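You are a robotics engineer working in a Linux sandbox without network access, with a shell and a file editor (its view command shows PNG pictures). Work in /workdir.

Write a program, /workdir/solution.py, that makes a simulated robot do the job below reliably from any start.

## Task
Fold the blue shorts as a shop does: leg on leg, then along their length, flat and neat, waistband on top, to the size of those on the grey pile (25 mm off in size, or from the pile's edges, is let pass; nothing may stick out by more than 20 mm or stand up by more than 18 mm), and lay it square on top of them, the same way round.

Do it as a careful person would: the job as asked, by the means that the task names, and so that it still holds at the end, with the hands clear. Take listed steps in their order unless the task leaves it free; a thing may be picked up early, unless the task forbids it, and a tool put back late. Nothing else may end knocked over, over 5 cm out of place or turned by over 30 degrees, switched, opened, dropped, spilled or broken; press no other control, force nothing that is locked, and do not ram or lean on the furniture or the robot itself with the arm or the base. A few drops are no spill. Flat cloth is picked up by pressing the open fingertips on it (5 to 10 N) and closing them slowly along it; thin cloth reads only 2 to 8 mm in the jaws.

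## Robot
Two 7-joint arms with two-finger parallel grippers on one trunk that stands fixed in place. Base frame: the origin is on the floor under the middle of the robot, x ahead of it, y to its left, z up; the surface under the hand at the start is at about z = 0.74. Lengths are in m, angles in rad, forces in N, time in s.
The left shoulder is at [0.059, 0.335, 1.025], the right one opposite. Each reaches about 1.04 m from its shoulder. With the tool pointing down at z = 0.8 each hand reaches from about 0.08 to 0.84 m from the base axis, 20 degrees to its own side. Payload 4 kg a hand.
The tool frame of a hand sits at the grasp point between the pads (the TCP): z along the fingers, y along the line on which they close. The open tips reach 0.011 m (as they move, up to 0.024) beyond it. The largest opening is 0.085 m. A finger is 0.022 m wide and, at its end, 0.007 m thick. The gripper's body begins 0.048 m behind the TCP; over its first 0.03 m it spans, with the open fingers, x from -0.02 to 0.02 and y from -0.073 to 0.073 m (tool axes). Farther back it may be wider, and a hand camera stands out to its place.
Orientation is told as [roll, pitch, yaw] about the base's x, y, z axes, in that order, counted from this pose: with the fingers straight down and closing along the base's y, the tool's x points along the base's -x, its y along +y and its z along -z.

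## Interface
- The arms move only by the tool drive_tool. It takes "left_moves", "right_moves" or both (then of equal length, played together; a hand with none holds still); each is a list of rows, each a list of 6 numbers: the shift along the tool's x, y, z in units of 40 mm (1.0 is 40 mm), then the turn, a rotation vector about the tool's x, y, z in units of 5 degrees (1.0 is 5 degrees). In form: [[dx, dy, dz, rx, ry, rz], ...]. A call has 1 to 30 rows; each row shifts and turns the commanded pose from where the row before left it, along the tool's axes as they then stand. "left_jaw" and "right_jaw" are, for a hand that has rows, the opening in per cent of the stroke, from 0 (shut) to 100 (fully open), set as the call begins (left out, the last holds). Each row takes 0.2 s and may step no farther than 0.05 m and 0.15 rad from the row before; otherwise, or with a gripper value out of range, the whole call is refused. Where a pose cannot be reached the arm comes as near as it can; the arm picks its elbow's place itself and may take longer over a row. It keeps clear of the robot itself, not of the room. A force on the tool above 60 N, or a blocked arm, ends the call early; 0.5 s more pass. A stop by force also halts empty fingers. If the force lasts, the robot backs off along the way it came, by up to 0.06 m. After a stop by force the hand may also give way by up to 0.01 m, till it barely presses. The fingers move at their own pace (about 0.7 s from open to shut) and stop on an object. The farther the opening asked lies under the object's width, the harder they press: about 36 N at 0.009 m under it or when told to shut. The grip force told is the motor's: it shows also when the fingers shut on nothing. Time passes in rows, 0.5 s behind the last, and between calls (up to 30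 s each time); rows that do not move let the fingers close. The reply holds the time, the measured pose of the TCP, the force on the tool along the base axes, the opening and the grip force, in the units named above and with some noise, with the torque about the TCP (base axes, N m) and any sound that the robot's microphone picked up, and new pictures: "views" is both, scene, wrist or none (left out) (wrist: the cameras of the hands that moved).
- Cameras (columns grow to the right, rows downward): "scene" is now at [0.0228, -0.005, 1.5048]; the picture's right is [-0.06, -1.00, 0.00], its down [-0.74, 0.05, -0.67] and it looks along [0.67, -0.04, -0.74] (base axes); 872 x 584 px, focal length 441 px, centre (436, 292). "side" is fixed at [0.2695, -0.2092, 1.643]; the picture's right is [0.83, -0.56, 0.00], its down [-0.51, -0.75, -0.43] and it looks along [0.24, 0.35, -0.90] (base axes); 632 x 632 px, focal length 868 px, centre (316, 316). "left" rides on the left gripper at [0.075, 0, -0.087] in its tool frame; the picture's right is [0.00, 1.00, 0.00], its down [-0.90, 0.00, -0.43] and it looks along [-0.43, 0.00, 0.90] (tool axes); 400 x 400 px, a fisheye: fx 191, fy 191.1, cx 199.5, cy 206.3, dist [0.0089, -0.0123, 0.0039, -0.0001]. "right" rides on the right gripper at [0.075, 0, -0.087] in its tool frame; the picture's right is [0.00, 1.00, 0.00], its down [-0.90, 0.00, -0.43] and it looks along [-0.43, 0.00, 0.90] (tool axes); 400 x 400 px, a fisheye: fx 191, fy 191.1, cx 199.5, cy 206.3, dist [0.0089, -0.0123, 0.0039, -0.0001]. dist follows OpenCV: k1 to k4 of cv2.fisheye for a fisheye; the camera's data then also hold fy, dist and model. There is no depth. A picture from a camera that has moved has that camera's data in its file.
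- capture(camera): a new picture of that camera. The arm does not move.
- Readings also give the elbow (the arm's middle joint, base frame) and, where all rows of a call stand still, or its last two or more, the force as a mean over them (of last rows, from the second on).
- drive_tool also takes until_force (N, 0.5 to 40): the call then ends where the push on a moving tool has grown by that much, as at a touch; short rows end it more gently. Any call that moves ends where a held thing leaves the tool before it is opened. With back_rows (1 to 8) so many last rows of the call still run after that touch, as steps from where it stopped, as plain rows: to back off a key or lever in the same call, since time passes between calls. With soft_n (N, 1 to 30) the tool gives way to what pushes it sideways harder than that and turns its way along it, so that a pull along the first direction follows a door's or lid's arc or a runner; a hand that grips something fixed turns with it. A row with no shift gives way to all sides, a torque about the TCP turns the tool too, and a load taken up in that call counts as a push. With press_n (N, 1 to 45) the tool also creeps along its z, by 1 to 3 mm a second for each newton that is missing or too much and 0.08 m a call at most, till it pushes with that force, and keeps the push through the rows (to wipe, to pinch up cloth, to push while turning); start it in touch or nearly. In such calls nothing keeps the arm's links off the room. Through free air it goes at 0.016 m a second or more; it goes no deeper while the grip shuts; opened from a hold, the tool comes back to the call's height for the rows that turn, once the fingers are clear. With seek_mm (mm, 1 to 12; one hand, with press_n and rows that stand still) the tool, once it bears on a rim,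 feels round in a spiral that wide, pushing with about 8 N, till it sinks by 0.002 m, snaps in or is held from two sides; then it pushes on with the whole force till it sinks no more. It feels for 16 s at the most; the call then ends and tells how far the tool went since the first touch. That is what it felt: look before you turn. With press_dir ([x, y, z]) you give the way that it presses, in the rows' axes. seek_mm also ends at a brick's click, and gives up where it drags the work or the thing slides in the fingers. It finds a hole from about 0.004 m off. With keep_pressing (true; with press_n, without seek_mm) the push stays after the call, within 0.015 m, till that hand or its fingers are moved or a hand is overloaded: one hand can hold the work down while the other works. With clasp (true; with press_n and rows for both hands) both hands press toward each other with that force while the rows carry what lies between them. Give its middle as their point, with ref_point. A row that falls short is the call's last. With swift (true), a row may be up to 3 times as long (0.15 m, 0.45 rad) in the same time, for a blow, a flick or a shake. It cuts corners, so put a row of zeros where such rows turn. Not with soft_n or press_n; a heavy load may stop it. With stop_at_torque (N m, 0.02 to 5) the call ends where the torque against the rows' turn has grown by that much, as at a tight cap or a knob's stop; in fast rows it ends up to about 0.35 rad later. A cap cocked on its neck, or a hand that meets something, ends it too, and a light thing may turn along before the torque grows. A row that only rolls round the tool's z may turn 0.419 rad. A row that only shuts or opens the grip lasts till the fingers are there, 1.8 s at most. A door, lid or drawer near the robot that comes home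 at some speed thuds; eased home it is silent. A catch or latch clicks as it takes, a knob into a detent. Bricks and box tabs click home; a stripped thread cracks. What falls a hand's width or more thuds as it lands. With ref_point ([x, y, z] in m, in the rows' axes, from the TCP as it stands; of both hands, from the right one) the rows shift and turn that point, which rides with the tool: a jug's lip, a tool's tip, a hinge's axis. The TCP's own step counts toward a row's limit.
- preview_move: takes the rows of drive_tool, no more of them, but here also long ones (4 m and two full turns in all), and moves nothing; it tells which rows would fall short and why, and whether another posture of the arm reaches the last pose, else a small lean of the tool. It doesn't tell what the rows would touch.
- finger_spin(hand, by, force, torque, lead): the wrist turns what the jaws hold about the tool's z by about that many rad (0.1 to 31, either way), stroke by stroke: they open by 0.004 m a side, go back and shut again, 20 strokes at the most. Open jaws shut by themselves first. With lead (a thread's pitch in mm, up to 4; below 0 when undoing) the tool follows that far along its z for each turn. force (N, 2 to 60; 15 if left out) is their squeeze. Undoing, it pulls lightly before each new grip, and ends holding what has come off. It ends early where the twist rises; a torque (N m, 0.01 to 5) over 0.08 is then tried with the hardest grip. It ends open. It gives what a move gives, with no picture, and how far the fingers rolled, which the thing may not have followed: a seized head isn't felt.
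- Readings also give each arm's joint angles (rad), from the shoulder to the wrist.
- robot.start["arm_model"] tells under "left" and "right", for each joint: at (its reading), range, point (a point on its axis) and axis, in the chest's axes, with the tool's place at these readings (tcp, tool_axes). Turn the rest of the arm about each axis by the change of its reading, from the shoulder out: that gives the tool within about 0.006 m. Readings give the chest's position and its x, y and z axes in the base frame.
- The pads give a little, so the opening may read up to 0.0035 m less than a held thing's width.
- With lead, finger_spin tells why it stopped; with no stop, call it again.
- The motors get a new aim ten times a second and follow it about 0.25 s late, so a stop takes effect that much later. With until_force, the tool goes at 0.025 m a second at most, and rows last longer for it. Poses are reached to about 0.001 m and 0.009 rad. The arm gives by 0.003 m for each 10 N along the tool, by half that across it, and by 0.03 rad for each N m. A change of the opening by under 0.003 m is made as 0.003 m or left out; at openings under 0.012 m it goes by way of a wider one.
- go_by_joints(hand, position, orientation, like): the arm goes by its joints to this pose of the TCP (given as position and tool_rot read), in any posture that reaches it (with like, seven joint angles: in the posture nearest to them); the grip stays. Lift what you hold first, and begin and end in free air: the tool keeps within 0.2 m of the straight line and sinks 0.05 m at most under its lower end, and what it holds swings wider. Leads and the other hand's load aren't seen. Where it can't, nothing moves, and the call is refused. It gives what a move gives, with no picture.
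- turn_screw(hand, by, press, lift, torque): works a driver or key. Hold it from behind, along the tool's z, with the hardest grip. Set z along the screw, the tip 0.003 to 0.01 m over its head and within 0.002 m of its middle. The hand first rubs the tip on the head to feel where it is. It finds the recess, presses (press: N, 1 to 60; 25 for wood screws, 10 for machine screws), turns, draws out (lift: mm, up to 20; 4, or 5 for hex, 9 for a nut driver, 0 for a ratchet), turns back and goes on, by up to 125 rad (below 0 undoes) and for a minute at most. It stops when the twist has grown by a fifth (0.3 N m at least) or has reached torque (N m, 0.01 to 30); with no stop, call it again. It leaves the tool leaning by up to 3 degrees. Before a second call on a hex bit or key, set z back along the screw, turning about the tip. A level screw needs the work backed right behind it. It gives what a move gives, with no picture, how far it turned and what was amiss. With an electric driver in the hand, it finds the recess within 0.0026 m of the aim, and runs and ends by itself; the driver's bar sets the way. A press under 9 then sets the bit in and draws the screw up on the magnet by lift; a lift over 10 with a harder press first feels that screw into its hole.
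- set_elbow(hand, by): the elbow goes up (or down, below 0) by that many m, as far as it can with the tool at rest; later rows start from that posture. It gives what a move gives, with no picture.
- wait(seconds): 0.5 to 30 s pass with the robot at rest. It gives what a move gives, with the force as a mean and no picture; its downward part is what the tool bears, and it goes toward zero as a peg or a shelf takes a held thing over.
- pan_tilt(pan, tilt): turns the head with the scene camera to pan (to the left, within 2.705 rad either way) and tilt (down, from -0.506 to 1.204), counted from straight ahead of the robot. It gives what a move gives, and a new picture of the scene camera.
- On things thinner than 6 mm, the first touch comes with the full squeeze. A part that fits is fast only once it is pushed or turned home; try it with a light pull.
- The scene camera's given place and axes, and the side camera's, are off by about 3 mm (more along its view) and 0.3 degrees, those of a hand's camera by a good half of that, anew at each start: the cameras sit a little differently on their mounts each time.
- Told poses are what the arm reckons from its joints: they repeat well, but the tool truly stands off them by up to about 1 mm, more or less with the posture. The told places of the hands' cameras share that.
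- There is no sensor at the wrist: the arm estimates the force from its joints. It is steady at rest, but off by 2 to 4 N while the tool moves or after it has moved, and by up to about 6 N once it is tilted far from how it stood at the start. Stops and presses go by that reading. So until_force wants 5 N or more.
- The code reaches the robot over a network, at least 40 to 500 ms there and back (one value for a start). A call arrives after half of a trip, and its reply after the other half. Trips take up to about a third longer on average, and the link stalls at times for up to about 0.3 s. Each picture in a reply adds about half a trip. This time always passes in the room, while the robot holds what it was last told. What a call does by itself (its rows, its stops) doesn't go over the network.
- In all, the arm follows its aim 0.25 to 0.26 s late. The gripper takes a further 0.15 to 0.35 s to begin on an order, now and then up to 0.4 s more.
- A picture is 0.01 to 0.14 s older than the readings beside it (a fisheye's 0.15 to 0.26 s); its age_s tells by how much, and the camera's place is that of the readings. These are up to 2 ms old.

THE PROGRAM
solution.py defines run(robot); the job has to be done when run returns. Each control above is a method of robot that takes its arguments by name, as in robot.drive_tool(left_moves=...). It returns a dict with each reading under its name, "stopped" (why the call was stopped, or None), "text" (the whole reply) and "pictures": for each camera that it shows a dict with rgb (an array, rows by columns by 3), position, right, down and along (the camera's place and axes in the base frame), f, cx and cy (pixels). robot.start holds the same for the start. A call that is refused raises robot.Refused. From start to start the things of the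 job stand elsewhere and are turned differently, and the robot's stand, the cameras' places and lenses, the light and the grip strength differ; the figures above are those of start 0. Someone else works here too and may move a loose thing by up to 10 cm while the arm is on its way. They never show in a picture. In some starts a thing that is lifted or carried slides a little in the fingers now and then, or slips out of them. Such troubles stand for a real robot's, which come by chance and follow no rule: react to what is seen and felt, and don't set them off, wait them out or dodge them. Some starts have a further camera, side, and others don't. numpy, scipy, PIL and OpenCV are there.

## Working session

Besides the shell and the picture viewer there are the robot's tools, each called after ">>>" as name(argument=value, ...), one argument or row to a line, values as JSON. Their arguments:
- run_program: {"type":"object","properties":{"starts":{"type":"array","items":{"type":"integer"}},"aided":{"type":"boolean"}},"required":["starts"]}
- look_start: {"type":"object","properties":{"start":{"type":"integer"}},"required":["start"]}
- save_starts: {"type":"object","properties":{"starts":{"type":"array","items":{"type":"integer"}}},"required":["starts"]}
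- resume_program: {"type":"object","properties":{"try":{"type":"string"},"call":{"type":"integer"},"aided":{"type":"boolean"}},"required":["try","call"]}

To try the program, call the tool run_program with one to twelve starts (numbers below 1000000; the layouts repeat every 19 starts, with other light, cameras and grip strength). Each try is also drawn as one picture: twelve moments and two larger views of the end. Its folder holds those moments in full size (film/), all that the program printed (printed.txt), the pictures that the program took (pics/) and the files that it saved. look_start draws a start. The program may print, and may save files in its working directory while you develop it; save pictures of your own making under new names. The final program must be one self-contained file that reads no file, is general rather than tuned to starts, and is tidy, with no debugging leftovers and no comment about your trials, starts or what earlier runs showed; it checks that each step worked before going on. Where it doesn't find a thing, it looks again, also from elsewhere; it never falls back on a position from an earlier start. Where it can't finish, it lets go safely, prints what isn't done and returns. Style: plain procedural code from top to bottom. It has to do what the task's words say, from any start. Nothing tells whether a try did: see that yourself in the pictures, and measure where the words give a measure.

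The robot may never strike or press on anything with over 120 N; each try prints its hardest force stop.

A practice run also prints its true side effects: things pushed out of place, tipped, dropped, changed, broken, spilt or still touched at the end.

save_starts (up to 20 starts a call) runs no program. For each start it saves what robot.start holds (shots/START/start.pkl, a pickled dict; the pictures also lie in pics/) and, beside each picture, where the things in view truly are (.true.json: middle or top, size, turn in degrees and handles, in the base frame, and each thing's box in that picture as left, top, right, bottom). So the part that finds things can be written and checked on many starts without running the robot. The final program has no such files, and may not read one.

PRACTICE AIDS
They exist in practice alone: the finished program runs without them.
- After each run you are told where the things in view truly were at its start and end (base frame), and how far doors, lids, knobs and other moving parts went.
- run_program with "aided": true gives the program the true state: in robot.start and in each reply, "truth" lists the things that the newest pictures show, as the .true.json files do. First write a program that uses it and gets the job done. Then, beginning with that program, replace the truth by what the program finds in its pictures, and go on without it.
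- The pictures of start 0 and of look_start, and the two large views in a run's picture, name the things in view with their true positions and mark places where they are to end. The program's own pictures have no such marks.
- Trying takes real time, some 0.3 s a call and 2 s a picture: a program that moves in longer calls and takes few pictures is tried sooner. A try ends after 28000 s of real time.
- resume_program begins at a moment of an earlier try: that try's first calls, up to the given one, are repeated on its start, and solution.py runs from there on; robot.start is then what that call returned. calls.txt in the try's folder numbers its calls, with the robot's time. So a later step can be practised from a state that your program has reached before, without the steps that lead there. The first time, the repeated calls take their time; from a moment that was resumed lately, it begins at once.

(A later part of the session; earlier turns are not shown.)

```bash
cd /workdir; cat dev/p2.py; cat dev/x1.py
```

```text
# ---------------------------------------------------------------- poses of a hand

def leaning(q):
    return Rot.from_rotvec(q[..., [4, 3, 3]] * [1, -1, 0])


def frame(q):
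    """The tool's axes, as columns, at the pose or poses q."""
    return (leaning(q) * Rot.from_rotvec(q[..., 5:] * [0, 0, 1])).as_matrix() @ DOWN


def pose_of(p, R, yaw_near):
    lean = unit(R[..., :2, 2]) * np.arccos(np.clip(-R[..., 2:, 2], -1, 1))
    q = np.concatenate([p + 0 * R[..., 0], lean, 0 * lean[..., :1]], -1)
    q[..., 5] = yaw_near + wrap(angle(leaning(q).inv().apply(R[..., 0])) - yaw_near)
    return q


def measured(h, yaw_near):
    R = Rot.from_euler('xyz', STATE[h + '_tool_rot']).as_matrix() @ np.diag([-1., 1., -1.])
    return pose_of(np.array(STATE[h + '_position']), R, yaw_near)


def overhang(width):
    """How far the fingertips reach beyond the TCP at this opening."""
    return 0.0243 - 0.057 * (1 - np.sqrt(1 - ((width / 2 - 0.0055) / 0.057) ** 2))


def tip(h):
    return AIM[h][:3] + overhang(0.004) * frame(AIM[h])[:, 2]


def at_tip(Q):
    """Poses given for the shut fingertips, as poses of the TCP."""
    Q[:, :3] -= overhang(0.004) * frame(Q)[:, :, 2]
    return Q


def shifted(q, dz, dxy=(0., 0.)):
    return q + np.array([*dxy, dz, 0, 0, 0])


def first_reached(h, Q):
    """The first of these poses that the arm reaches with its elbow out and its wrist clear of the body, or None."""
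    z = frame(Q)[:, :, 2]
    wrist = Q[:, :3] - 0.31 * z
    gap = np.linalg.norm(wrist - SHOULDER[h], axis=1, keepdims=True)
    along = (wrist - SHOULDER[h]) / gap
    out = unit(np.cross([0, 0, SIDE[h]], along))
    bend = np.arccos(np.clip((0.3143 ** 2 + gap ** 2 - 0.4208 ** 2) / (2 * 0.3143 * gap), -1, 1))
    forearm = along * np.cos(bend) - (0.66 * SIDE[h] * np.cross(along, out) + 0.75 * out) * np.sin(bend)
    twist = Q[:, 5] - angle(leaning(Q).inv().apply(forearm))
    good = (0.29 < gap[:, 0]) & (gap[:, 0] < 0.70) & ((forearm * z).sum(1) > np.cos(1.92)) & (abs(twist) < 2.85)
    good &= ((wrist[:, 0] > 0.24) | (SIDE[h] * wrist[:, 1] > 0.55)) & (np.linalg.norm(wrist - HEAD, axis=1) > 0.28)
    return Q[good.argmax()] if good.any() else None


def nearest_first(a, b, wanted):
    A = np.stack(np.meshgrid(a, b), -1).reshape(-1, 2)
    return A[np.argsort(np.linalg.norm(A - wanted, axis=1))]


def hand_pose(h, p, yaw, lean=(0., 0.)):
    """The pose with the shut fingertips at p whose lean is nearest to the one given."""
    change = nearest_first(np.arange(-33, 57) * 0.03, np.arange(-6, 7) * 0.1, (0, 0))
    lean = lean + turned(change, angle(np.array(p[:2]) - SHOULDER[h][:2]))
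    q = first_reached(h, at_tip(np.hstack([np.tile(p, (len(lean), 1)), lean, np.full((len(lean), 1), yaw)])))
    if q is None:
        say('NO POSE', h, np.array(p), yaw)
        raise Lost('out of reach')
    return q


def fold_pose(h, p, along, roll, tilt):
    """A pose with the shut fingertips at p and the pads parallel to a fold across the direction `along`, or None."""
    A = nearest_first(np.arange(-0.7, 1.65, 0.05), np.arange(-0.6, 1.15, 0.05), (roll, tilt))
    R = Rot.from_euler('z', along) * Rot.from_euler('YX', -A) * Rot.from_euler('z', -np.pi / 2)
    return first_reached(h, at_tip(pose_of(np.array(p), R.as_matrix() @ DOWN, along - np.pi / 2)))


def pinch_pose(h, p, z, yaw, width, tilt=0.):
    """A pose with both open fingertips on the level z around p; the yaw gives way where the reach asks for it."""
    radial = angle(p - SHOULDER[h][:2])
    for k in np.linspace(0, 1, 11):
        y = yaw + (radial - yaw) * k
        t = np.array(sorted(np.arange(-0.6, 0.76 + 0.35 * k, 0.04), key=lambda t: abs(t - tilt)))[:, None]
        back = overhang(width) * np.sin(t) - 0.011 * np.cos(t) * np.clip(t / 0.2, -1, 1)
        height = z + overhang(width) * np.cos(t) + 0.011 * abs(np.sin(t))
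        q = first_reached(h, np.hstack([p - back * heading(y), height, t * heading(y), y + 0 * t]))
        if q is not None:
            return q
    say('NO PINCH POSE', h, np.array(p), yaw)
    raise Lost('out of reach')


def closing_along(h, p, direction):
    """The yaw that closes the fingers along this direction, with the hand's camera away from the shoulder."""
    radial = angle(p - SHOULDER[h][:2])
    return radial + wrap(2 * (direction + np.pi / 2 - radial)) / 2


def resting(h):
    return np.array([0.38, SIDE[h] * 0.57, 1.08, 0, 0, 0])


# ---------------------------------------------------------------- moving

def note(reply):
    STATE.update({k: v for k, v in reply.items() if k != 'pictures'})
    log_reply(reply)
    return reply


def row(a, b):
    A, B = frame(a), frame(b)
    return [float(v) for v in (*(A.T @ (b[:3] - a[:3]) / 0.04), *(Rot.from_matrix(A.T @ B).as_rotvec() / np.radians(5)))]


def drive(robot, poses, **options):
    """One call that takes each hand through its poses, a row each."""
    rows = {h + '_moves': [row(a, b) for a, b in zip([AIM[h]] + qs[:-1], qs)] for h, qs in poses.items()}
    reply = note(robot.drive_tool(**rows, **options))
    STATE['short'] = False
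    for h, qs in poses.items():
        now = measured(h, qs[-1][5])
        off = np.linalg.norm(now[:3] - qs[-1][:3]) > 0.01 or np.linalg.norm(row(now, qs[-1])[3:]) > 0.6
        STATE['short'] |= off and 'press_n' not in options
        AIM[h] = now if off or reply['stopped'] or 'press_n' in options else qs[-1].copy()
    log_drive(reply, poses, options)
    return reply


def move(robot, paths, speed=0.24, hold=0, **options):
    """Take the hands through their waypoints together, at one speed or at one for each stretch."""
    paths = {h: np.vstack([AIM[h], *w]) for h, w in paths.items()}
    step = 0.2 * np.asarray(speed)
    if step.max() > 0.049:
        options['swift'] = True
    D = np.array([np.diff(w, axis=0) for w in paths.values()])
    turn = np.linalg.norm(D[..., 3:5], axis=2) + abs(D[..., 5])
    s = np.cumsum([0, *(np.maximum(np.linalg.norm(D[..., :3], axis=2), turn / 3).max(0) / step + 1e-9)])
    at = np.concatenate([np.linspace(0, s[-1], max(1, int(np.ceil(s[-1] - 1e-6))) + 1)[1:], np.full(hold, s[-1])])
    poses = {h: [np.array([np.interp(t, s, w[:, k]) for k in range(6)]) for t in at] for h, w in paths.items()}
    for i in range(0, len(at), 30):
        reply = drive(robot, {h: qs[i:i + 30] for h, qs in poses.items()}, **options)
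        if reply['stopped']:
            raise Lost(reply['stopped'])
        if any(is_empty(h) for h in HELD):
            raise Lost('the cloth slipped out')
        if STATE['short']:
            break
    return reply


def path(hands, where, steps):
    return {h: [hand_pose(h, *where(h, s)) for s in steps] for h in hands}


def still(hands, rows=1):
    return {h: [AIM[h]] * rows for h in hands}


def jaws(hands, width):
    return {h + '_jaw': min(100., width / 0.00085) for h in hands}


def is_empty(h):
    return STATE[h + '_gripper_width'] < 0.0008


def set_posture(robot, h):
    note(robot.go_by_joints(hand=h, position=[float(v) for v in resting(h)[:3]], orientation=[0., 0., np.pi],
                            like=[-1.25, 0.62, -1.3, 1.4, 0.6, 1.6, 0.]))
    AIM[h] = measured(h, 0.)
    say('posture', h, AIM[h], STATE[h + '_joint angles'])


def park(robot):
    """Both hands out of the head's view, with their elbows out."""
    move(robot, {h: [shifted(AIM[h], 0.05 * (AIM[h][2] < 0.95)), resting(h)] for h in HANDS}, speed=0.45)
    for h in HANDS:
        if STATE['short'] or not -2.1 < STATE[h + '_joint angles'][2] < -0.6:
            set_posture(robot, h)


def head_view(robot):
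    return note(robot.capture(camera='scene'))['pictures']['scene']


def hand_views(robot, places, z=1.05):
    """Pictures from the hands' cameras, each from above its place."""
    poses = {}
    for h, p in places.items():
        radial = angle(p - SHOULDER[h][:2])
        poses[h] = [hand_pose(h, [*(p - 0.06 * heading(radial)), z], radial)]
    return move(robot, poses, speed=0.45, hold=1, views='wrist')['pictures']


# ---------------------------------------------------------------- handling cloth

def corner_near(mask, p, out, radius=0.07):
    P = GRID[mask]
    if not len(P):
        raise Lost('the shorts are not in view')
    d = np.linalg.norm(P - p, axis=1)
    return extreme(P[d < max(radius, d.min() + 0.03)], out)


def pinch(robot, poses, force=7):
    """From above these poses: press the open fingertips on the cloth and shut them along it."""
    move(robot, {h: [shifted(q, 0.04), shifted(q, 0.012), q] for h, q in poses.items()}, speed=[0.24, 0.2, 0.08])
    drive(robot, still(poses, 2), press_n=force)
    drive(robot, still(poses), press_n=force, **jaws(poses, 0))
    HELD.update(h for h in poses if not is_empty(h))
    if not HELD.issuperset(poses):
        raise Lost('the fingers shut on nothing')


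def hover(robot, poses, width):
    reply = move(robot, {h: [shifted(q, 0.085)] for h, q in poses.items()}, speed=0.45, hold=1, views='wrist', **jaws(poses, width))
    if STATE['short']:
        raise Lost('out of reach')
    return reply['pictures']


def pinch_corners(robot, corners, width, inset, tilt=0.):
    """corners: for each hand the corner's place, the way it points and the way the fingers are to close."""
    def poses(at):
        return {h: pinch_pose(h, at[h] - inset * heading(out), floor(at[h]) + 0.005, closing_along(h, at[h], closing), width, tilt)
                for h, (_, out, closing) in corners.items()}
    pictures = hover(robot, poses({h: c[0] for h, c in corners.items()}), width)
    at = {h: corner_near(shorts_mask(pictures[h], floor(p) + 0.006), p, out, 0.06) + 0.002 * heading(out) for h, (p, out, _) in corners.items()}
    say('pinch', *[(h, np.round(corners[h][0], 3).tolist(), np.round(at[h], 3).tolist()) for h in corners])
    if any(np.linalg.norm(at[h] - corners[h][0]) > 0.08 for h in corners):
        raise Lost('the shorts have been moved')
    pinch(robot, poses(at))


def let_go(robot, hands, width=0.04, brush=None):
    """Open and rise; with brush, first draw each hand that way, so that it lays the pinched bit down."""
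    hands = list(hands)
    HELD.difference_update(hands)
    drive(robot, still(hands), **jaws(hands, width))
    ways = {}
    for h in hands:
        q = shifted(AIM[h], 0, 0.045 * heading(brush[h])) if brush else AIM[h]
        back = -0.04 * frame(q)[:, 2]
        ways[h] = [q, shifted(q, back[2], back[:2]), shifted(q, back[2] + 0.05, back[:2])]
    move(robot, ways, speed=[0.1, 0.24, 0.24])


def tension():
    return (np.array(STATE['right_force']) - STATE['left_force']) @ unit(tip('left') - tip('right')) / 2


def hang_and_lay(robot, ends, trail, length, travel, yaws, low, widest=0, lean=0.):
    """Lift the cloth till it hangs, then sink toward `ends` so that it lies down behind the hands in the direction `trail`."""
    hands, ends = list(ends), dict(ends)
    start, yaw0 = {h: tip(h) for h in hands}, {h: AIM[h][5] for h in hands}
    yaw1 = {h: (yaw0[h] + yaws[h]) / 2 for h in hands}
    high = TABLE_Z + length + 0.04

    def hanging(h):
        return np.array([*(ends[h] + travel * heading(trail)), high])

    def leaning_at(s):
        return lean * (0.6 - 1.6 * s) * heading(trail)

    def rising(h, s):
        return start[h] + (hanging(h) - start[h]) * [s ** 1.5, s ** 1.5, min(1, 1.15 * s)], yaw0[h] + (yaw1[h] - yaw0[h]) * s, leaning_at(0) * s

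    def sinking(h, s):
        bottom = floor(ends[h]) + low
        p = [*(ends[h] + travel * (1 - s) * heading(trail)), bottom + (high - bottom) * (1 - s) ** 1.35]
        return p, yaw1[h] + (yaws[h] - yaw1[h]) * s, leaning_at(s)

    while travel > 0.6 * length and any(np.linalg.norm(hanging(h) - SHOULDER[h]) > 0.96 for h in hands):
        travel -= 0.02
    move(robot, path(hands, rising, np.linspace(0.05, 1, 9)), speed=[0.12, 0.24] + [0.33] * 7, hold=2)
    while widest and tension() < 4 and np.linalg.norm(ends['left'] - ends['right']) < widest - 0.005:
        d = ends['left'] - ends['right']
        ends = {h: ends[h] + SIDE[h] * unit(d) * min(0.03, widest - np.linalg.norm(d)) / 2 for h in hands}
        move(robot, {h: [hand_pose(h, hanging(h), yaw1[h], leaning_at(0))] for h in hands}, hold=2)
    move(robot, path(hands, sinking, np.linspace(0.1, 1, 10)), speed=[0.24] * 9 + [0.15])


def put_down(robot):
    """Bring whatever is still held down to the table, and let go."""
    HELD.difference_update([h for h in HANDS if is_empty(h)])
    if HELD and max(AIM[h][2] for h in HELD) > TABLE_Z + 0.12:
        free = {h: [shifted(AIM[h], 0.05), resting(h)] for h in HANDS if h not in HELD}
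        if free:
            move(robot, free, speed=0.45)
        shift = on_table(ROOM['lane'], ROOM['middle']) - np.mean([tip(h)[:2] for h in HELD], axis=0)
        move(robot, {h: [hand_pose(h, [*(tip(h)[:2] + shift * k), z], AIM[h][5]) for k, z in ((0.5, tip(h)[2]), (1, TABLE_Z + 0.07))] for h in HELD})
    let_go(robot, HANDS)


def edge_pose(h, p, inward, roll, tilt, width=0.008):
    """A pose across an edge, with the outer fingertip down at p, or None. It leans by roll toward `inward` and by tilt
    toward the other hand, as nearly as the reach allows."""
    A = nearest_first(roll + np.arange(-30, 31) * 0.05, 4 * tilt + np.arange(-12, 13) * 0.2, (roll, 4 * tilt)) / [1, 4]
    A = A[A[:, 0] < 1.6]
    R = (Rot.from_euler('z', inward) * Rot.from_euler('YX', -A * [1, SIDE[h]]) * Rot.from_euler('z', -SIDE[h] * np.pi / 2)).as_matrix() @ DOWN
    across = -SIDE[h] * R[:, :, 1]
    tcp = p + across * width / 2 - overhang(width) * R[:, :, 2]
    tcp[:, 2] += np.maximum(0.007 * across[:, 2], -(width + 0.007) * across[:, 2]) + 0.011 * abs(R[:, 2, 0])
    return first_reached(h, pose_of(tcp, R, inward - SIDE[h] * np.pi / 2))


def start_here(robot, near, left):
    note(robot.start)
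    for h in HANDS:
        AIM[h] = measured(h, 0.)
    ROOM.update(turn=0., near=near, left=left, pile=STATE['P'])


def edge_at(mask, pose, x, y):
    P = local(GRID[mask], pose)
    P = P[(abs(P[:, 1] - y) < 0.014) & (abs(P[:, 0] - x) < 0.08)]
    if len(P) < 50:
        raise Lost('the shorts have been moved')
    return np.percentile(P[:, 0], 0.5)


def grip_edge(robot, pose, x, lanes, tilt, thick, width):
    """Grip all layers at the edge x: the inner fingers pin them, and the outer ones sweep the edge up along the table."""
    def poses(edge, w):
        roll = min(thick / (w + 0.007), 0.45)
        return {h: edge_pose(h, [*placed([edge[h] - 0.007 + 0.85 * (width - w), y], pose), TABLE_Z], pose[2], roll, tilt[h], w) for h, y in lanes.items()}

    pictures = hover(robot, poses({h: x for h in lanes}, width), width)
    edge = {h: edge_at(shorts_mask(pictures[h], TABLE_Z + thick), pose, x, y) for h, y in lanes.items()}
    say('edge', x, edge)
    move(robot, {h: [shifted(q, 0.015), shifted(q, 0.002)] for h, q in poses(edge, width).items()}, speed=[0.2, 0.08])
    drive(robot, still(lanes, 2), press_n=6, views='wrist')
    for w in np.linspace(width, 0, 5)[1:]:
        drive(robot, {h: [(AIM[h] + q) / 2, q] for h, q in poses(edge, max(w, 1.5 * thick)).items()}, press_n=6, views='wrist', **jaws(lanes, w))
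    HELD.update(lanes)
    return {h: local(tip(h)[:2], pose)[0] - edge[h] for h in lanes}


def fold_length(robot, pose):
    lanes, tilt = {'left': -0.026, 'right': -0.152}, {'left': 0.55, 'right': 0.55}
    depth = grip_edge(robot, pose, 0., lanes, tilt, 0.005, 0.065)
    start = {h: local(tip(h)[:2], pose)[0] for h in HANDS}
    say('depth', depth, start)
    spine = 0.272 - (pose[0] + 0.272 - 0.54)

    def arc(h, a, roll):
        radius = 0.272 - start[h]
        return edge_pose(h, [*placed([spine - radius * np.cos(a), lanes[h]], pose), TABLE_Z + 0.022 + 0.8 * radius * np.sin(a)], pose[2], roll, tilt[h])

    first = np.arccos((spine - 0.04) / 0.23)
    move(robot, {h: [arc(h, first, -0.2)] for h in HANDS}, speed=0.15, views='both')
    move(robot, {h: [arc(h, a, -0.4) for a in np.linspace(first, np.pi, 10)[1:]] for h in HANDS}, speed=[0.2] * 8 + [0.1], views='both')
    let_go(robot, HANDS, 0.035, brush={h: pose[2] for h in HANDS})
    return np.array([*placed([spine + 0.137, -0.155], pose), pose[2]])


def inspect(robot, around, z):
    c = hand_views(robot, {'right': around[:2] - [0.02, 0.0]}, 1.03)['right']
    mask = shorts_mask(c, z)
    pose, contrast = fit(mask, FOLDED, around[2], 25)
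    P = local(GRID[mask], pose)
    say('FOLDED', pose, contrast.mean(), area(mask), P.min(0), P.max(0), local(pose[:2], ROOM['pile']), pose[2] - ROOM['pile'][2])
    return mask, pose


def lay_on_pile(robot, mask, pose):
    P = local(GRID[mask], pose)
    spine = P[P[:, 0] < -0.1, 1]
    lanes, tilt = {'left': spine.max() - 0.042, 'right': spine.min() + 0.032}, {'left': 0.6, 'right': 0.15}
    depth = grip_edge(robot, pose, -0.137, lanes, tilt, 0.012, 0.06)
    say('depth', depth)
    start, goal = {h: tip(h) for h in HANDS}, ROOM['pile']
    high, low = PILE_Z + 0.275, PILE_Z + 0.012

    def rising(h, s):
        p = placed([-0.137 + depth[h] + 0.17 * s ** 1.5, lanes[h]], pose)
        return edge_pose(h, [*p, TABLE_Z + (high - TABLE_Z) * s], pose[2], 0.45 * (1 - s), tilt[h])

    def laying(h, s):
        x = 0.19 + (depth[h] - 0.137 - 0.19) * s
        return edge_pose(h, [*placed([x, lanes[h]], goal), low + (high - low) * (1 - s) ** 1.35], goal[2], 0.9 * s, tilt[h])

    def carrying(h, s):
        a, b = placed([0.033 + depth[h], lanes[h]], pose), placed([0.19, lanes[h]], goal)
        return edge_pose(h, [*(a + (b - a) * s), high], pose[2] + wrap(goal[2] - pose[2]) * s, 0., tilt[h])

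    move(robot, {h: [rising(h, s) for s in np.linspace(0.15, 1, 6)] for h in HANDS}, speed=[0.1] + [0.2] * 5, views='both')
    move(robot, {h: [carrying(h, s) for s in np.linspace(0.1, 1, 10)] for h in HANDS}, speed=[0.15] + [0.24] * 8 + [0.12], hold=2, views='both')
    move(robot, {h: [laying(h, s) for s in np.linspace(0.1, 1, 10)] for h in HANDS}, speed=[0.18] * 9 + [0.1], views='both')
    HELD.clear()
    drive(robot, still(HANDS), views='wrist', **jaws(HANDS, 0.03))
    back = -heading(goal[2])
    move(robot, {h: [shifted(AIM[h], 0, 0.055 * back), shifted(AIM[h], 0.08, 0.07 * back)] for h in HANDS}, speed=[0.1, 0.24], views='wrist')


def run(robot):
    start_here(robot, 0.26, 0.56)
    pose, contrast = fit(shorts_mask(robot.start['pictures']['scene']), HALF, 0, 20)
    say('HALF', pose, contrast.mean())
    pose = fold_length(robot, pose)
    move(robot, {'left': [resting('left')]}, speed=0.45)
    mask, pose = inspect(robot, pose, TABLE_Z + 0.012)
    lay_on_pile(robot, mask, pose)
    move(robot, {'left': [resting('left')]}, speed=0.45)
    inspect(robot, ROOM['pile'], PILE_Z + 0.012)
    park(robot)
    head_view(robot)
```

```bash
cd /workdir; cat dev/p3.py; cat dev/e5.py
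```

```text
# ---------------------------------------------------------------- the steps of the job

def survey(robot):
    """Find the table and the pile, and share out the room between the pile and the table's left edge."""
    for h in HANDS:
        AIM[h] = measured(h, -SIDE[h] * (STATE[h + '_joint angles'][6] + 0.6))
        set_posture(robot, h)
    aside = note(robot.pan_tilt(pan=-0.6, tilt=0.85))['pictures']['scene']
    ahead = note(robot.pan_tilt(pan=0., tilt=0.85))['pictures']['scene']
    ROOM.update(find_table(ahead, GRID[shorts_mask(ahead, TABLE_Z + 0.03)].mean(0)))
    for c in (ahead, aside):
        pile = find_pile(c)
        if pile is not None:
            ROOM['pile'] = pile
    if 'pile' not in ROOM:
        raise Lost('the grey pile was not found')
    ROOM['edge'] = turned(placed(FOLDED, ROOM['pile']), -ROOM['turn'])[:, 1].max()
    ROOM['middle'] = min((ROOM['edge'] + ROOM['left']) / 2, max(0.05, ROOM['edge'] + 0.36))
    ROOM['lane'] = max(ROOM['near'] + 0.18, 0.48)
    say('SETUP', V, ROOM)


def draw_out(robot, mask, attempt):
    """Hang the shorts by one point and draw them out: what trails last is a corner. End with a far-apart pair in the hands."""
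    P = GRID[mask]
    around = attempt * 2.4
    corner = P[np.argmax(np.linalg.norm(P - P.mean(0) + 0.03 * heading(ROOM['turn'] + np.pi + around), axis=1))]
    out = outward(P, corner)
    trail = ROOM['turn'] - np.pi / 2
    end = on_table(ROOM['lane'], min(max(ROOM['edge'] + 0.06, -0.3) + 0.7, ROOM['left'] + 0.08))
    for i in range(4):
        pinch_corners(robot, {'left': (corner, out, out + np.pi / 2)}, 0.045, 0.018 if i else 0.024)
        hang_and_lay(robot, {'left': end}, trail, 0.68, 0.7, {'left': angle(end - SHOULDER['left'][:2]) - 0.3}, 0.2)
        P = GRID[shorts_mask(head_view(robot))]
        corner = extreme(P, trail)
        out = outward(P, corner)
        length = np.linalg.norm(corner - tip('left')[:2])
        say('tip', corner, length)
        if length > (0.55, 0.48, 0.45, 0)[i]:
            break
        move(robot, {'left': [hand_pose('left', [*(end + 0.17 * heading(trail)), TABLE_Z + 0.06], AIM['left'][5])]}, speed=0.4)
        let_go(robot, ['left'])
    pinch_corners(robot, {'right': (corner, out, out + np.pi / 2)}, 0.045, 0.018)


def take_far_tip(robot, mask):
    """The shorts lie as a triangle: its far tip and the end farther from it are the two hems."""
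    P = GRID[mask]
    far = extreme(P, ROOM['turn'])
    ends = {h: extreme(P, ROOM['turn'] + SIDE[h] * 2.0) for h in HANDS}
    ends[min(HANDS, key=lambda h: np.linalg.norm(far - ends[h]))] = far
    pinch_corners(robot, {h: (p, outward(P, p), outward(P, p)) for h, p in ends.items()}, 0.045, 0.018)


def lay_wide(robot):
    """Stretch what the hands hold and lay it out toward the robot."""
    d = tip('left') - tip('right')
    span = min(np.linalg.norm(d), 0.53)
    turn = wrap(ROOM['turn'] + np.pi / 2 - angle(d))
    ends = {h: on_table(max(ROOM['near'] + 0.03, 0.37), ROOM['middle'] + SIDE[h] * span / 2) for h in HANDS}
    hang_and_lay(robot, ends, ROOM['turn'], 0.43, 0.53, {h: AIM[h][5] + turn for h in HANDS}, 0.025, widest=0.565)
    let_go(robot, HANDS)


def lay_flat(robot, mask, pose):
    """Take the waistband by its ends and lay the shorts flat, hems toward the robot. The hands keep their hold."""
    corners = {}
    for h in HANDS:
        out = pose[2] + SIDE[h] * np.pi / 4
        corners[h] = (corner_near(mask, placed(SEAM[0] * [1, SIDE[h]], pose), out), out, out + SIDE[h] * V['square'] * np.pi / 4)
    pinch_corners(robot, corners, 0.04, 0.02, 0.4 * V['square'])
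    yaws = {h: AIM[h][5] + wrap(ROOM['turn'] - pose[2]) for h in HANDS}
    waist = max(ROOM['near'] + 0.01, 0.35) + 0.455
    middle = min(max(0.1, ROOM['edge'] + 0.33), ROOM['left'] - 0.33, 0.24)
    for i in range(2):
        span = min(0.3, np.linalg.norm(tip('left') - tip('right')) - 0.01)
        ends = {h: on_table(waist - 0.02, middle + SIDE[h] * span / 2) for h in HANDS}
        hang_and_lay(robot, ends, ROOM['turn'] + np.pi, 0.43, 0.55, yaws, 0.02, widest=0.305, lean=0.65)
        mask = shorts_mask(head_view(robot))
        pose, contrast = fit(mask, FLAT, ROOM['turn'], 5)
        P = local(GRID[mask], pose)
        gaps = [np.linalg.norm(P - c * [1, s], axis=1).min() for c in (SEAM[-1], INSEAM[0]) for s in (1, -1)]
        say('FLAT', pose, contrast.mean(), area(mask), np.array(gaps))
        if area(mask) > 0.19 and max(gaps) < (0.03, 0.05)[i]:
            return mask, pose
        if area(mask) < 0.17:
            break
    raise Lost('the shorts do not lie flat')


def fold_legs(robot, mask, pose):
    """Lay the left leg on the right: the left hand carries the waistband's end, the right hand the hem's."""
    out = {'left': pose[2] - np.pi / 2, 'right': pose[2] - 2.25}
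    ends = {'left': tip('right')[:2] + 0.004 * heading(out['left']),
            'right': corner_near(mask, placed(SEAM[-1] * MIRROR, pose), out['right']) - 0.028 * heading(out['right'])}
    let_go(robot, ['right'], brush={'right': out['left']})
    hem = pose[2] + 2.25
    corner = corner_near(mask, placed(SEAM[-1], pose), hem)
    move(robot, {'right': [hand_pose('right', [*placed([-0.38, -0.05], pose), TABLE_Z + 0.13], pose[2] + 1, 0.7 * heading(pose[2] + 1.4))]}, speed=0.45)
    pinch_corners(robot, {'right': (corner, hem, hem + 0.45)}, 0.04, 0.016, 0.72)
    start, yaw, lean = {h: tip(h) for h in HANDS}, {h: AIM[h][5] for h in HANDS}, {h: AIM[h][3:5] for h in HANDS}

    def arc(h, s):
        radius = (ends[h] - start[h][:2]) / 2
        z = start[h][2] + (floor(ends[h]) + 0.02 - start[h][2]) * s + 0.75 * np.linalg.norm(radius) * np.sin(np.pi * s)
        p = [*(start[h][:2] + radius * (1 - np.cos(np.pi * s))), z]
        return p, yaw[h] - wrap(2 * (yaw[h] - pose[2])) * s, lean[h] if h == 'left' else lean[h] * (1 - s) + 0.7 * np.sin(np.pi * s) * heading(pose[2] + np.pi / 2)

    move(robot, path(HANDS, arc, np.linspace(0.06, 1, 14)), speed=[0.15] + [0.24] * 11 + [0.15, 0.1])
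    let_go(robot, HANDS, brush=out)


def fold_onto_pile(robot, pose):
    """Lift the halved shorts at the crotch, so that they fold over, and lay them on the pile with the legs under."""
    pictures = hand_views(robot, {'left': placed([-0.22, -0.1], pose), 'right': ROOM['pile'][:2] - on_table(0, max(0, ROOM['edge'] + 0.2))})
    pile = find_pile(pictures['right'])
    if pile is not None:
        ROOM['pile'] = pile
    mask = shorts_mask(pictures['left'], TABLE_Z + 0.01)
    pose, contrast = fit(mask, HALF, pose[2], 20)
    P = local(GRID[mask], pose)
    say('HALF', pose, contrast.mean(), area(mask), P.min(0), P.max(0))
    if contrast.mean() < 0.6:
        raise Lost('the legs do not lie on each other')
    width = V['w']
    grips = {'left': -0.03, 'right': P[abs(P[:, 0] + 0.277) < 0.01, 1].min() + V['inset']}
    tilt = {'left': 0.2, 'right': 0.}
    at = {h: placed([-0.277, y], pose) for h, y in grips.items()}
    poses = {h: pinch_pose(h, p, floor(p) + 0.008, pose[2] - np.pi / 2, width, tilt[h]) for h, p in at.items()}
    hover(robot, poses, width)
    pinch(robot, poses, V['force'])
    high, low = PILE_Z + 0.277 - width / 2 + 0.02, PILE_Z + 0.02

    def laying(h, s, goal, extra):
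        x = 0.137 + extra + (width / 2 - 0.274 - extra) * s
        p = [*placed([x, 0.155 + grips[h]], goal), low + (high - low) * (1 - s) ** 1.35]
        return fold_pose(h, p, goal[2], V['roll'] * s, tilt[h])

    for offset, extra in [(0, 0.07), (0, 0.05)] + [(d, 0.035) for d in np.arange(0, 0.5, 0.02)]:
        goal = np.array([*placed(offset * np.array([-0.2, 0.98]), ROOM['pile']), ROOM['pile'][2]])
        if all(laying(h, s, goal, extra) is not None for h in HANDS for s in (0, 0.1, 1)):
            break
    say('GOAL', goal, offset, extra)
    start = {h: tip(h) for h in HANDS}
    move(robot, {h: [fold_pose(h, [*start[h][:2], z], pose[2], 0, tilt[h]) for z in (start[h][2] + 0.04, high + 0.01)] for h in HANDS},
         speed=[0.1, 0.2], views='both')

    def carrying(h, s):
        p = start[h][:2] + (placed([0.137 + extra, 0.155 + grips[h]], goal) - start[h][:2]) * s
        return fold_pose(h, [*p, high + 0.01 * (1 - s ** 4)], pose[2] + wrap(goal[2] - pose[2]) * s, 0, tilt[h])

    move(robot, {h: [carrying(h, s) for s in np.linspace(0.1, 1, 10)] for h in HANDS}, speed=[0.15] + [0.24] * 8 + [0.12], hold=2, views='both')
    move(robot, {h: [laying(h, s, goal, extra) for s in np.linspace(0.1, 1, 10)] for h in HANDS}, speed=[0.18] * 9 + [0.1], views='both')
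    let_go(robot, HANDS, 0.03, brush={h: goal[2] + np.pi for h in HANDS})
    return goal, offset


def inspect(robot, goal):
    mask = shorts_mask(hand_views(robot, {'right': goal[:2]})['right'], PILE_Z + 0.008)
    pose, contrast = fit(mask, FOLDED, goal[2], 25)
    P = local(GRID[mask], ROOM['pile'])
    say('FOLDED', local(pose[:2], ROOM['pile']), pose[2] - ROOM['pile'][2], contrast.mean(), area(mask), P.min(0), P.max(0))
    return mask, pose


def pull_square(robot, mask, pose):
    """Draw the folded shorts the rest of the way onto the pile, by the edge of the legs."""
    P = local(GRID[mask], pose)
    grip = np.array([0.015, P[abs(P[:, 0] - 0.015) < 0.01, 1].min() + 0.03])
    p = placed(grip, pose)
    shift = placed(grip, ROOM['pile']) - p
    q = pinch_pose('right', p + shift, PILE_Z + 0.008, closing_along('right', p + shift, pose[2]), 0.04)
    poses = {'right': shifted(q, 0, -shift)}
    hover(robot, poses, 0.04)
    if V['drag'] == 'pinch':
        pinch(robot, poses)
        move(robot, {'right': [shifted(AIM['right'], 0.008), shifted(AIM['right'], 0.008, shift)]}, speed=0.08, views='both')
        let_go(robot, ['right'])
    else:
        q = poses['right']
        move(robot, {'right': [shifted(q, 0.012), q]}, speed=[0.2, 0.08])
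        drive(robot, still(['right'], 2), press_n=3)
        drive(robot, {'right': [shifted(AIM['right'], 0, shift * s) for s in np.linspace(0, 1, 16)[1:]]}, press_n=3, views='both')
        let_go(robot, ['right'])


def smooth(robot, pose):
    for p, out in (((-0.12, 0.125), np.pi), ((-0.12, -0.09), np.pi), ((0.115, -0.01), -0.8), ((0.02, -0.125), -1.3)):
        a, b = (placed(np.array(p) + k * heading(out), pose) for k in (-0.04, 0.04))
        p = placed(p, pose)
        yaw = closing_along('right', p, pose[2] + out)
        if V['smooth'] == 'pat':
            q = pinch_pose('right', p, PILE_Z + 0.02, yaw, 0.012)
            move(robot, {'right': [shifted(q, 0.05), q]}, speed=[0.35, 0.15], **jaws(['right'], 0.012))
            drive(robot, still(['right'], 2), press_n=6)
        else:
            qa, qb = (pinch_pose('right', c, PILE_Z + 0.017, yaw, 0.012) for c in (a, b))
            move(robot, {'right': [shifted(qa, 0.05), qa, qb]}, speed=[0.35, 0.15, 0.1], **jaws(['right'], 0.012))
        move(robot, {'right': [shifted(AIM['right'], 0.06)]}, views='wrist')


def do_job(robot):
    wide = False
    for attempt in range(9):
        if STATE['t'] > 215: raise Done()
        try:
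            park(robot)
            mask = shorts_mask(head_view(robot))
            pose, contrast = fit(mask, HIPS, ROOM['turn'], 35, 0.02)
            say('STATE', wide, area(mask), pose, contrast.mean())
            if contrast.mean() > 0.78 and area(mask) > 0.12:
                wide = False
                mask, pose = lay_flat(robot, mask, pose)
                fold_legs(robot, mask, pose)
                park(robot)
                goal, offset = fold_onto_pile(robot, pose)
                park(robot)
                head_view(robot)
                mask, pose = inspect(robot, goal)
                if offset:
                    pull_square(robot, mask, pose)
                    mask, pose = inspect(robot, ROOM['pile'])
                smooth(robot, pose)
                inspect(robot, ROOM['pile'])
                return park(robot)
            if wide and area(mask) > 0.085:
                wide = False
                take_far_tip(robot, mask)
            else:
                wide = False
                draw_out(robot, mask, attempt)
            lay_wide(robot)
            wide = True
        except Lost as why:
            say('LOST', str(why))
            put_down(robot)


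def run(robot):
    note(robot.start)
    i = [0, 4, 7, 8, 18, 6, 16, 11, 3, 10, 9, 13, 1, 5, 12, 14, 15, 17, 2].index(start_number() % 19)
    V.update(square=i % 3 != 2, w=(0.035, 0.05)[i % 2], force=(7, 10)[i // 2 % 2], inset=(0.03, 0.04)[i // 4 % 2], roll=(0, 0.8)[(i + i // 2) % 2],
             drag=('pinch', 'press')[i in (7, 9)], smooth=('pat', 'skim')[i // 3 % 2])
    try:
        survey(robot)
        do_job(robot)
    except (Done, Lost) as e:
        say('END', repr(e))

def draw_out(robot, mask):
    h = min(HANDS, key=lambda h: np.linalg.norm(spot(W['near'] + 0.2, W['mid']) - SHOULDER[h][:2]) - 0.15 * (h == 'left'))
    o, u = OTHER[h], W['near'] + 0.17
    P = points(mask)
    if mask.sum() * RES ** 2 < 0.07:
        pinch(robot, {h: (P.mean(0), np.pi / 2, None)}, 0.05, 0, ZT + 0.06, 3); L = 0.42
    else:
        far = P[np.argmax(np.linalg.norm(P - P.mean(0), axis=1))]
        pinch(robot, {h: (far, angle(far - P.mean(0)), 'corner')}, 0.045, 0.018, across=True); L = 0.68
    for i in range(5):
        v1 = np.clip(W['mid'] + SIDE[h] * (L / 2 + 0.04), W['pile'] + 0.05, W['left'] - 0.05)
        trail = -SIDE[h] * heading(W['a'] + np.pi / 2)
        hang_and_lay(robot, {h: spot(u, v1)}, trail, L, {h: angle(spot(u, v1) - SHOULDER[h][:2]) - SIDE[h] * 0.3}, low=0.04, extra=0.03)
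        r = note(robot.capture(camera='scene')); truth(r)
        P = points(shorts_mask(r['pictures']['scene']))
        far = extreme(P, trail)
        L = np.linalg.norm(far - tip(h)[:2])
        out = angle(far - P[np.linalg.norm(P - far, axis=1) < 0.05].mean(0))
        say('tip', far, L)
        if L > (0.55 if i < 3 else 0.47) and i or i == 4: break
        let_go(robot)
        pinch(robot, {h: (far, out, 'corner')}, 0.045, 0.018, across=True); L = 0.68
    pinch(robot, {o: (far, out, 'corner')}, 0.045, 0.018, across=True)
    lay_wide(robot)

def lay_wide(robot):
    d = tip('left') - tip('right')
    L = min(np.linalg.norm(d), 0.58)
    turn = wrap(W['a'] + np.pi / 2 - angle(d))
    hang_and_lay(robot, {h: spot(max(W['near'] + 0.06, 0.32), W['mid'] + SIDE[h] * L / 2) for h in HANDS}, heading(W['a']), 0.40,
                 {h: CMD[h][5] + turn for h in HANDS}, widest=0.61, low=0.025, extra=0.1)
    let_go(robot)

def corner_near(mask, p, out, r=0.08):
    P = points(mask)
    d = np.linalg.norm(P - p, axis=1)
    return extreme(P[d < max(r, d.min() + 0.03)], heading(out))

def finish(out):
    """keywords for the end of a lay, by the release variant"""
    if V['release'] == 0: return dict(low=0.022)
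    if V['release'] == 1: return dict(low=0.008)
    return dict(low=0.025, tilt={h: -0.6 * heading(o) for h, o in out.items()})

def release(robot):
    return let_go(robot, V['w'], 4 if V['release'] == 1 else 0)

def by_waist(robot, mask, pose):
    flip = np.cos(pose[2] - W['a']) < 0
    jobs = {}
    for h in HANDS:
        b = SIDE[h] * (-1 if flip else 1)
        out = pose[2] + b * 0.75 * np.pi
        jobs[h] = (corner_near(mask, placed([0, b * 0.178], pose), out), out, 'corner')
    pinch(robot, jobs, V['w'], V['inset'])
    L = min(0.3, np.linalg.norm(tip('left') - tip('right')) - 0.015)
    out = {h: W['a'] + SIDE[h] * 0.75 * np.pi for h in HANDS}
    hang_and_lay(robot, {h: spot(W['u0'] + 0.026, W['mid'] + SIDE[h] * L / 2) for h in HANDS}, heading(W['a']), 0.43,
                 {h: yaw_for(h, out[h], flip) for h in HANDS}, widest=0.31, swing=V['swing'], **finish(out))
    release(robot)

def arc(robot, ends, outs, centre=None, base=ZT, height=0.75, s0=0.1):
    hands = list(ends)
    start, yaw0 = {h: tip(h) for h in hands}, {h: CMD[h][5] for h in hands}
    yaw1 = {h: yaw_for(h, outs[h], True) for h in hands}
    end = finish(outs)
    def f(h, s):
        mid = (start[h][:2] + ends[h]) / 2 if centre is None else centre[h]
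        rad = ends[h] - mid
        k = (s - s0) / (np.pi - s0)
        p = np.array([*(mid - rad * np.cos(s)), base + end['low'] + height * np.linalg.norm(rad) * np.sin(s)])
        first = np.array([*(mid - rad * np.cos(s0)), base + end['low'] + height * np.linalg.norm(rad) * np.sin(s0)])
        if centre is not None: p += (start[h] - first) * (1 - k) ** 2
        return p, yaw0[h] + (yaw1[h] - yaw0[h]) * k, np.array(end.get('tilt', {}).get(h, (0., 0.))) * k
    move(robot, path(hands, f, np.linspace(s0 + 0.1, np.pi, 14)), speed=[0.15] + [0.24] * 11 + [0.15, 0.1])
    release(robot)

def overhead(robot, h, xy, z=1.08):
    a = angle(xy - SHOULDER[h][:2])
    r = move(robot, {h: hand_pose(h, [*(xy + 0.03 * heading(a)), z], a, 0.3 * heading(a))}, speed=0.45, hold=1, views='wrist')
    return r['pictures'][h]

def pinch_band(robot, pose, two):
    out = pose[2] + np.pi
    at = {'left': -0.028, 'right': -0.162} if two else {'right': -0.11}
    yaws = {h: pose[2] + SIDE[h] * np.pi / 2 for h in at} if two else {'right': pose[2] + np.pi / 2}
    pinch(robot, {h: (placed([0, b], pose), out, 'edge') for h, b in at.items()}, V['w'], V['inset'], ZT + 0.006, yaws=yaws)
    return at

def stages(robot):
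    mask, last = shorts_mask(look(robot), ZT + 0.03), None
    waists = 0
    for attempt in range(8):
        area = mask.sum() * RES ** 2
        pose, score = fit(mask, HIPS, W['a'] + np.radians(np.arange(-36, 37, 6)) + np.pi * (last != 'waist'), 0.02)
        say('STATE', last, area, pose, score)
        try:
            if last == 'waist' and score > 0.78 and area > 0.16:
                overhead(robot, 'left', placed([0.25, 0], pose))
                if area > 0.195 or waists > 1: break
                V['swing'] = not V['swing']
            if score > 0.76 and area > 0.14:
                S['close'] = True
                last = 'waist'; waists += 1; by_waist(robot, mask, pose)
            elif last == 'wide' and area > 0.1:
                P = points(mask); Q = uv(P)
                far = extreme(P, heading(W['a']))
                ends = [extreme(P, heading(W['a'] + s * 2.0)) for s in (1, -1)]
                k = int(np.argmax([np.linalg.norm(far - e) for e in ends]))
                out = lambda p: angle(p - P[np.linalg.norm(P - p, axis=1) < 0.05].mean(0))
                last = 'hems'
                pinch(robot, {HANDS[k]: (ends[k], out(ends[k]), 'corner'), HANDS[1 - k]: (far, out(far), 'corner')}, 0.045, 0.018)
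                lay_wide(robot); last = 'wide'
            else:
                last = 'wide'; draw_out(robot, mask)
        except Lost as e:
            say('LOST', str(e)); recover(robot)
            if last == 'waist': last = None
        mask = shorts_mask(look(robot))
        if S['t'] > 190 and last != 'waist': return
    else: return
    pose, score = fit(mask, FLAT, [pose[2]], 0.015)
    say('FLAT', pose, score)
    e = V['inset'] + V['w'] / 2
    out = {'waist': 0.75 * np.pi, 'hem': 0.9}
    c = {(k, s): corner_near(mask, placed(p * [1, s], pose), pose[2] + s * out[k]) for k, p in (('waist', SEAM[0]), ('hem', SEAM[-1])) for s in (1, -1)}
    who = {'left': 'hem', 'right': 'waist'} if V['f1'] == 0 else {'left': 'waist'}
    pinch(robot, {h: (c[k, 1], pose[2] + out[k], 'corner') for h, k in who.items()}, V['w'], V['inset'])
    arc(robot, {h: c[k, -1] - e * heading(pose[2] - out[k]) for h, k in who.items()}, {h: pose[2] - out[k] for h, k in who.items()})
    mask = shorts_mask(look(robot))
    if V['f1']:
        at = pinch_band(robot, pose, V['f1'] == 2)
        pose = np.array([*spot(W['u0'], W['mid'] + 0.05), W['a']])
        hang_and_lay(robot, {h: placed([e, b], pose) for h, b in at.items()}, heading(W['a']), 0.43, swing=V['swing'], **finish({h: W['a'] + np.pi for h in at}))
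        release(robot)
        mask = shorts_mask(look(robot))
    pose, score = fit(mask, HALF, pose[2] + np.radians(np.arange(-20, 21, 5)), 0.015)
    say('HALF', pose, score)
    overhead(robot, 'right', placed([0.25, -0.15], pose))
    at = pinch_band(robot, pose, V['f1'] != 1 and V['carry'] != 2)
    if V['carry'] == 2:
        base, goal = ZT + 0.022, S['P']
        pose = np.array([*placed([-0.137 - 0.272, 0.154], goal), goal[2]])
        hang_and_lay(robot, {'right': placed([0.09, at['right']], pose)}, heading(goal[2]), 0.33, {'right': yaw_for('right', goal[2] + np.pi)}, base=base + 0.1, low=0.03, extra=0.07)
    else:
        base = ZT
        back = max(0, uv(placed([0.272, 0], pose))[0] - max(W['near'] + 0.06, 0.46))
        pose = np.array([*placed([-back, 0], pose), pose[2]])
        start = {h: tip(h) for h in at}
        move(robot, path(at, lambda h, s: (start[h] + ([*placed([0.08, at[h]], pose), ZT + 0.115] - start[h]) * [s, s, s ** 0.6], CMD[h][5]), np.linspace(0.2, 1, 5)), speed=0.18)
    r = note(robot.capture(camera='scene')); truth(r)
    Q = local(points(shorts_mask(r['pictures']['scene'], base + 0.004)), pose)
    Q = Q[(Q[:, 1] > -0.16) & (Q[:, 1] < -0.05) & (abs(Q[:, 0] - 0.455) < 0.08), 0]
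    hem = np.percentile(Q, 99.5) if len(Q) > 20 else 0.455
    say('hem at', hem)
    spine = hem - 0.455 + 0.272
    end = 0.272 + 0.272 - e if V['carry'] == 2 else spine + 0.272 - e
    arc(robot, {h: placed([end, b], pose) for h, b in at.items()}, {h: pose[2] for h in at}, {h: placed([(end + e + hem - 0.455) / 2, b], pose) for h, b in at.items()}, base + 0.004, s0=0.6)
    mask = shorts_mask(look(robot), base + 0.01)
    pose, score = fit(mask, PILE, pose[2] + np.radians(np.arange(-20, 21, 5)), 0.015)
    say('FOLDED', pose, score, S['P'])
    overhead(robot, 'right', pose[:2])
    if V['carry'] == 2: return
    w, inset = (0.06, 0.03) if V['carry'] == 0 else (0.05, 0.022)
    at = pinch(robot, {'right': (placed([-0.137, 0.014], pose), pose[2] + np.pi, 'edge')}, w, inset, ZT + 0.012, 9, yaws={'right': pose[2] + np.pi / 2} if V['carry'] == 0 else {}, across=V['carry'] == 1)
    goal = S['P']
    V['w'] = w
    end = finish({'right': goal[2] + np.pi}); end['low'] += 0.008
    hang_and_lay(robot, {'right': placed([-0.137 + inset + (V['carry'] == 0) * w / 2, 0.014], goal)}, heading(goal[2]), 0.27, {'right': yaw_for('right', goal[2] + np.pi)}, base=ZT + 0.028, extra=0.02, **end)
    release(robot)
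    look(robot)
    overhead(robot, 'right', goal[:2])

V = {}
def run(robot):
    begin(robot)
    i = [0, 4, 7, 8, 16, 15, 18, 6, 3, 1, 5, 9].index(int(os.getcwd().split('start')[1]) % 19)
    V.update(release=i % 3, swing=i % 2 == 1, f1=i // 4, carry=(i + i // 3) % 3)
    V['w'], V['inset'] = [(0.04, 0.012), (0.036, 0.02), (0.05, 0.02)][(i + 2 * (i // 3)) % 3]
    for h in HANDS: set_posture(robot, h)
    r = note(robot.pan_tilt(pan=-0.6, tilt=0.85)); truth(r)
    r = note(robot.pan_tilt(pan=0., tilt=0.85)); truth(r)
    c = r['pictures']['scene']
    W['a'], W['near'], W['left'], table = find_table(c, points(shorts_mask(c, ZT + 0.03)).mean(0))
    W['pile'] = uv(placed(PILE, S['P']))[:, 1].max()
    W['mid'] = min((W['pile'] + W['left']) / 2, max(0.05, W['pile'] + 0.38))
    W['u0'] = max(W['near'] + 0.04, 0.36)
    say('SETUP', V, W, S['P'])
    try: stages(robot)
    except (Done, Lost) as e: say('END', repr(e))
```

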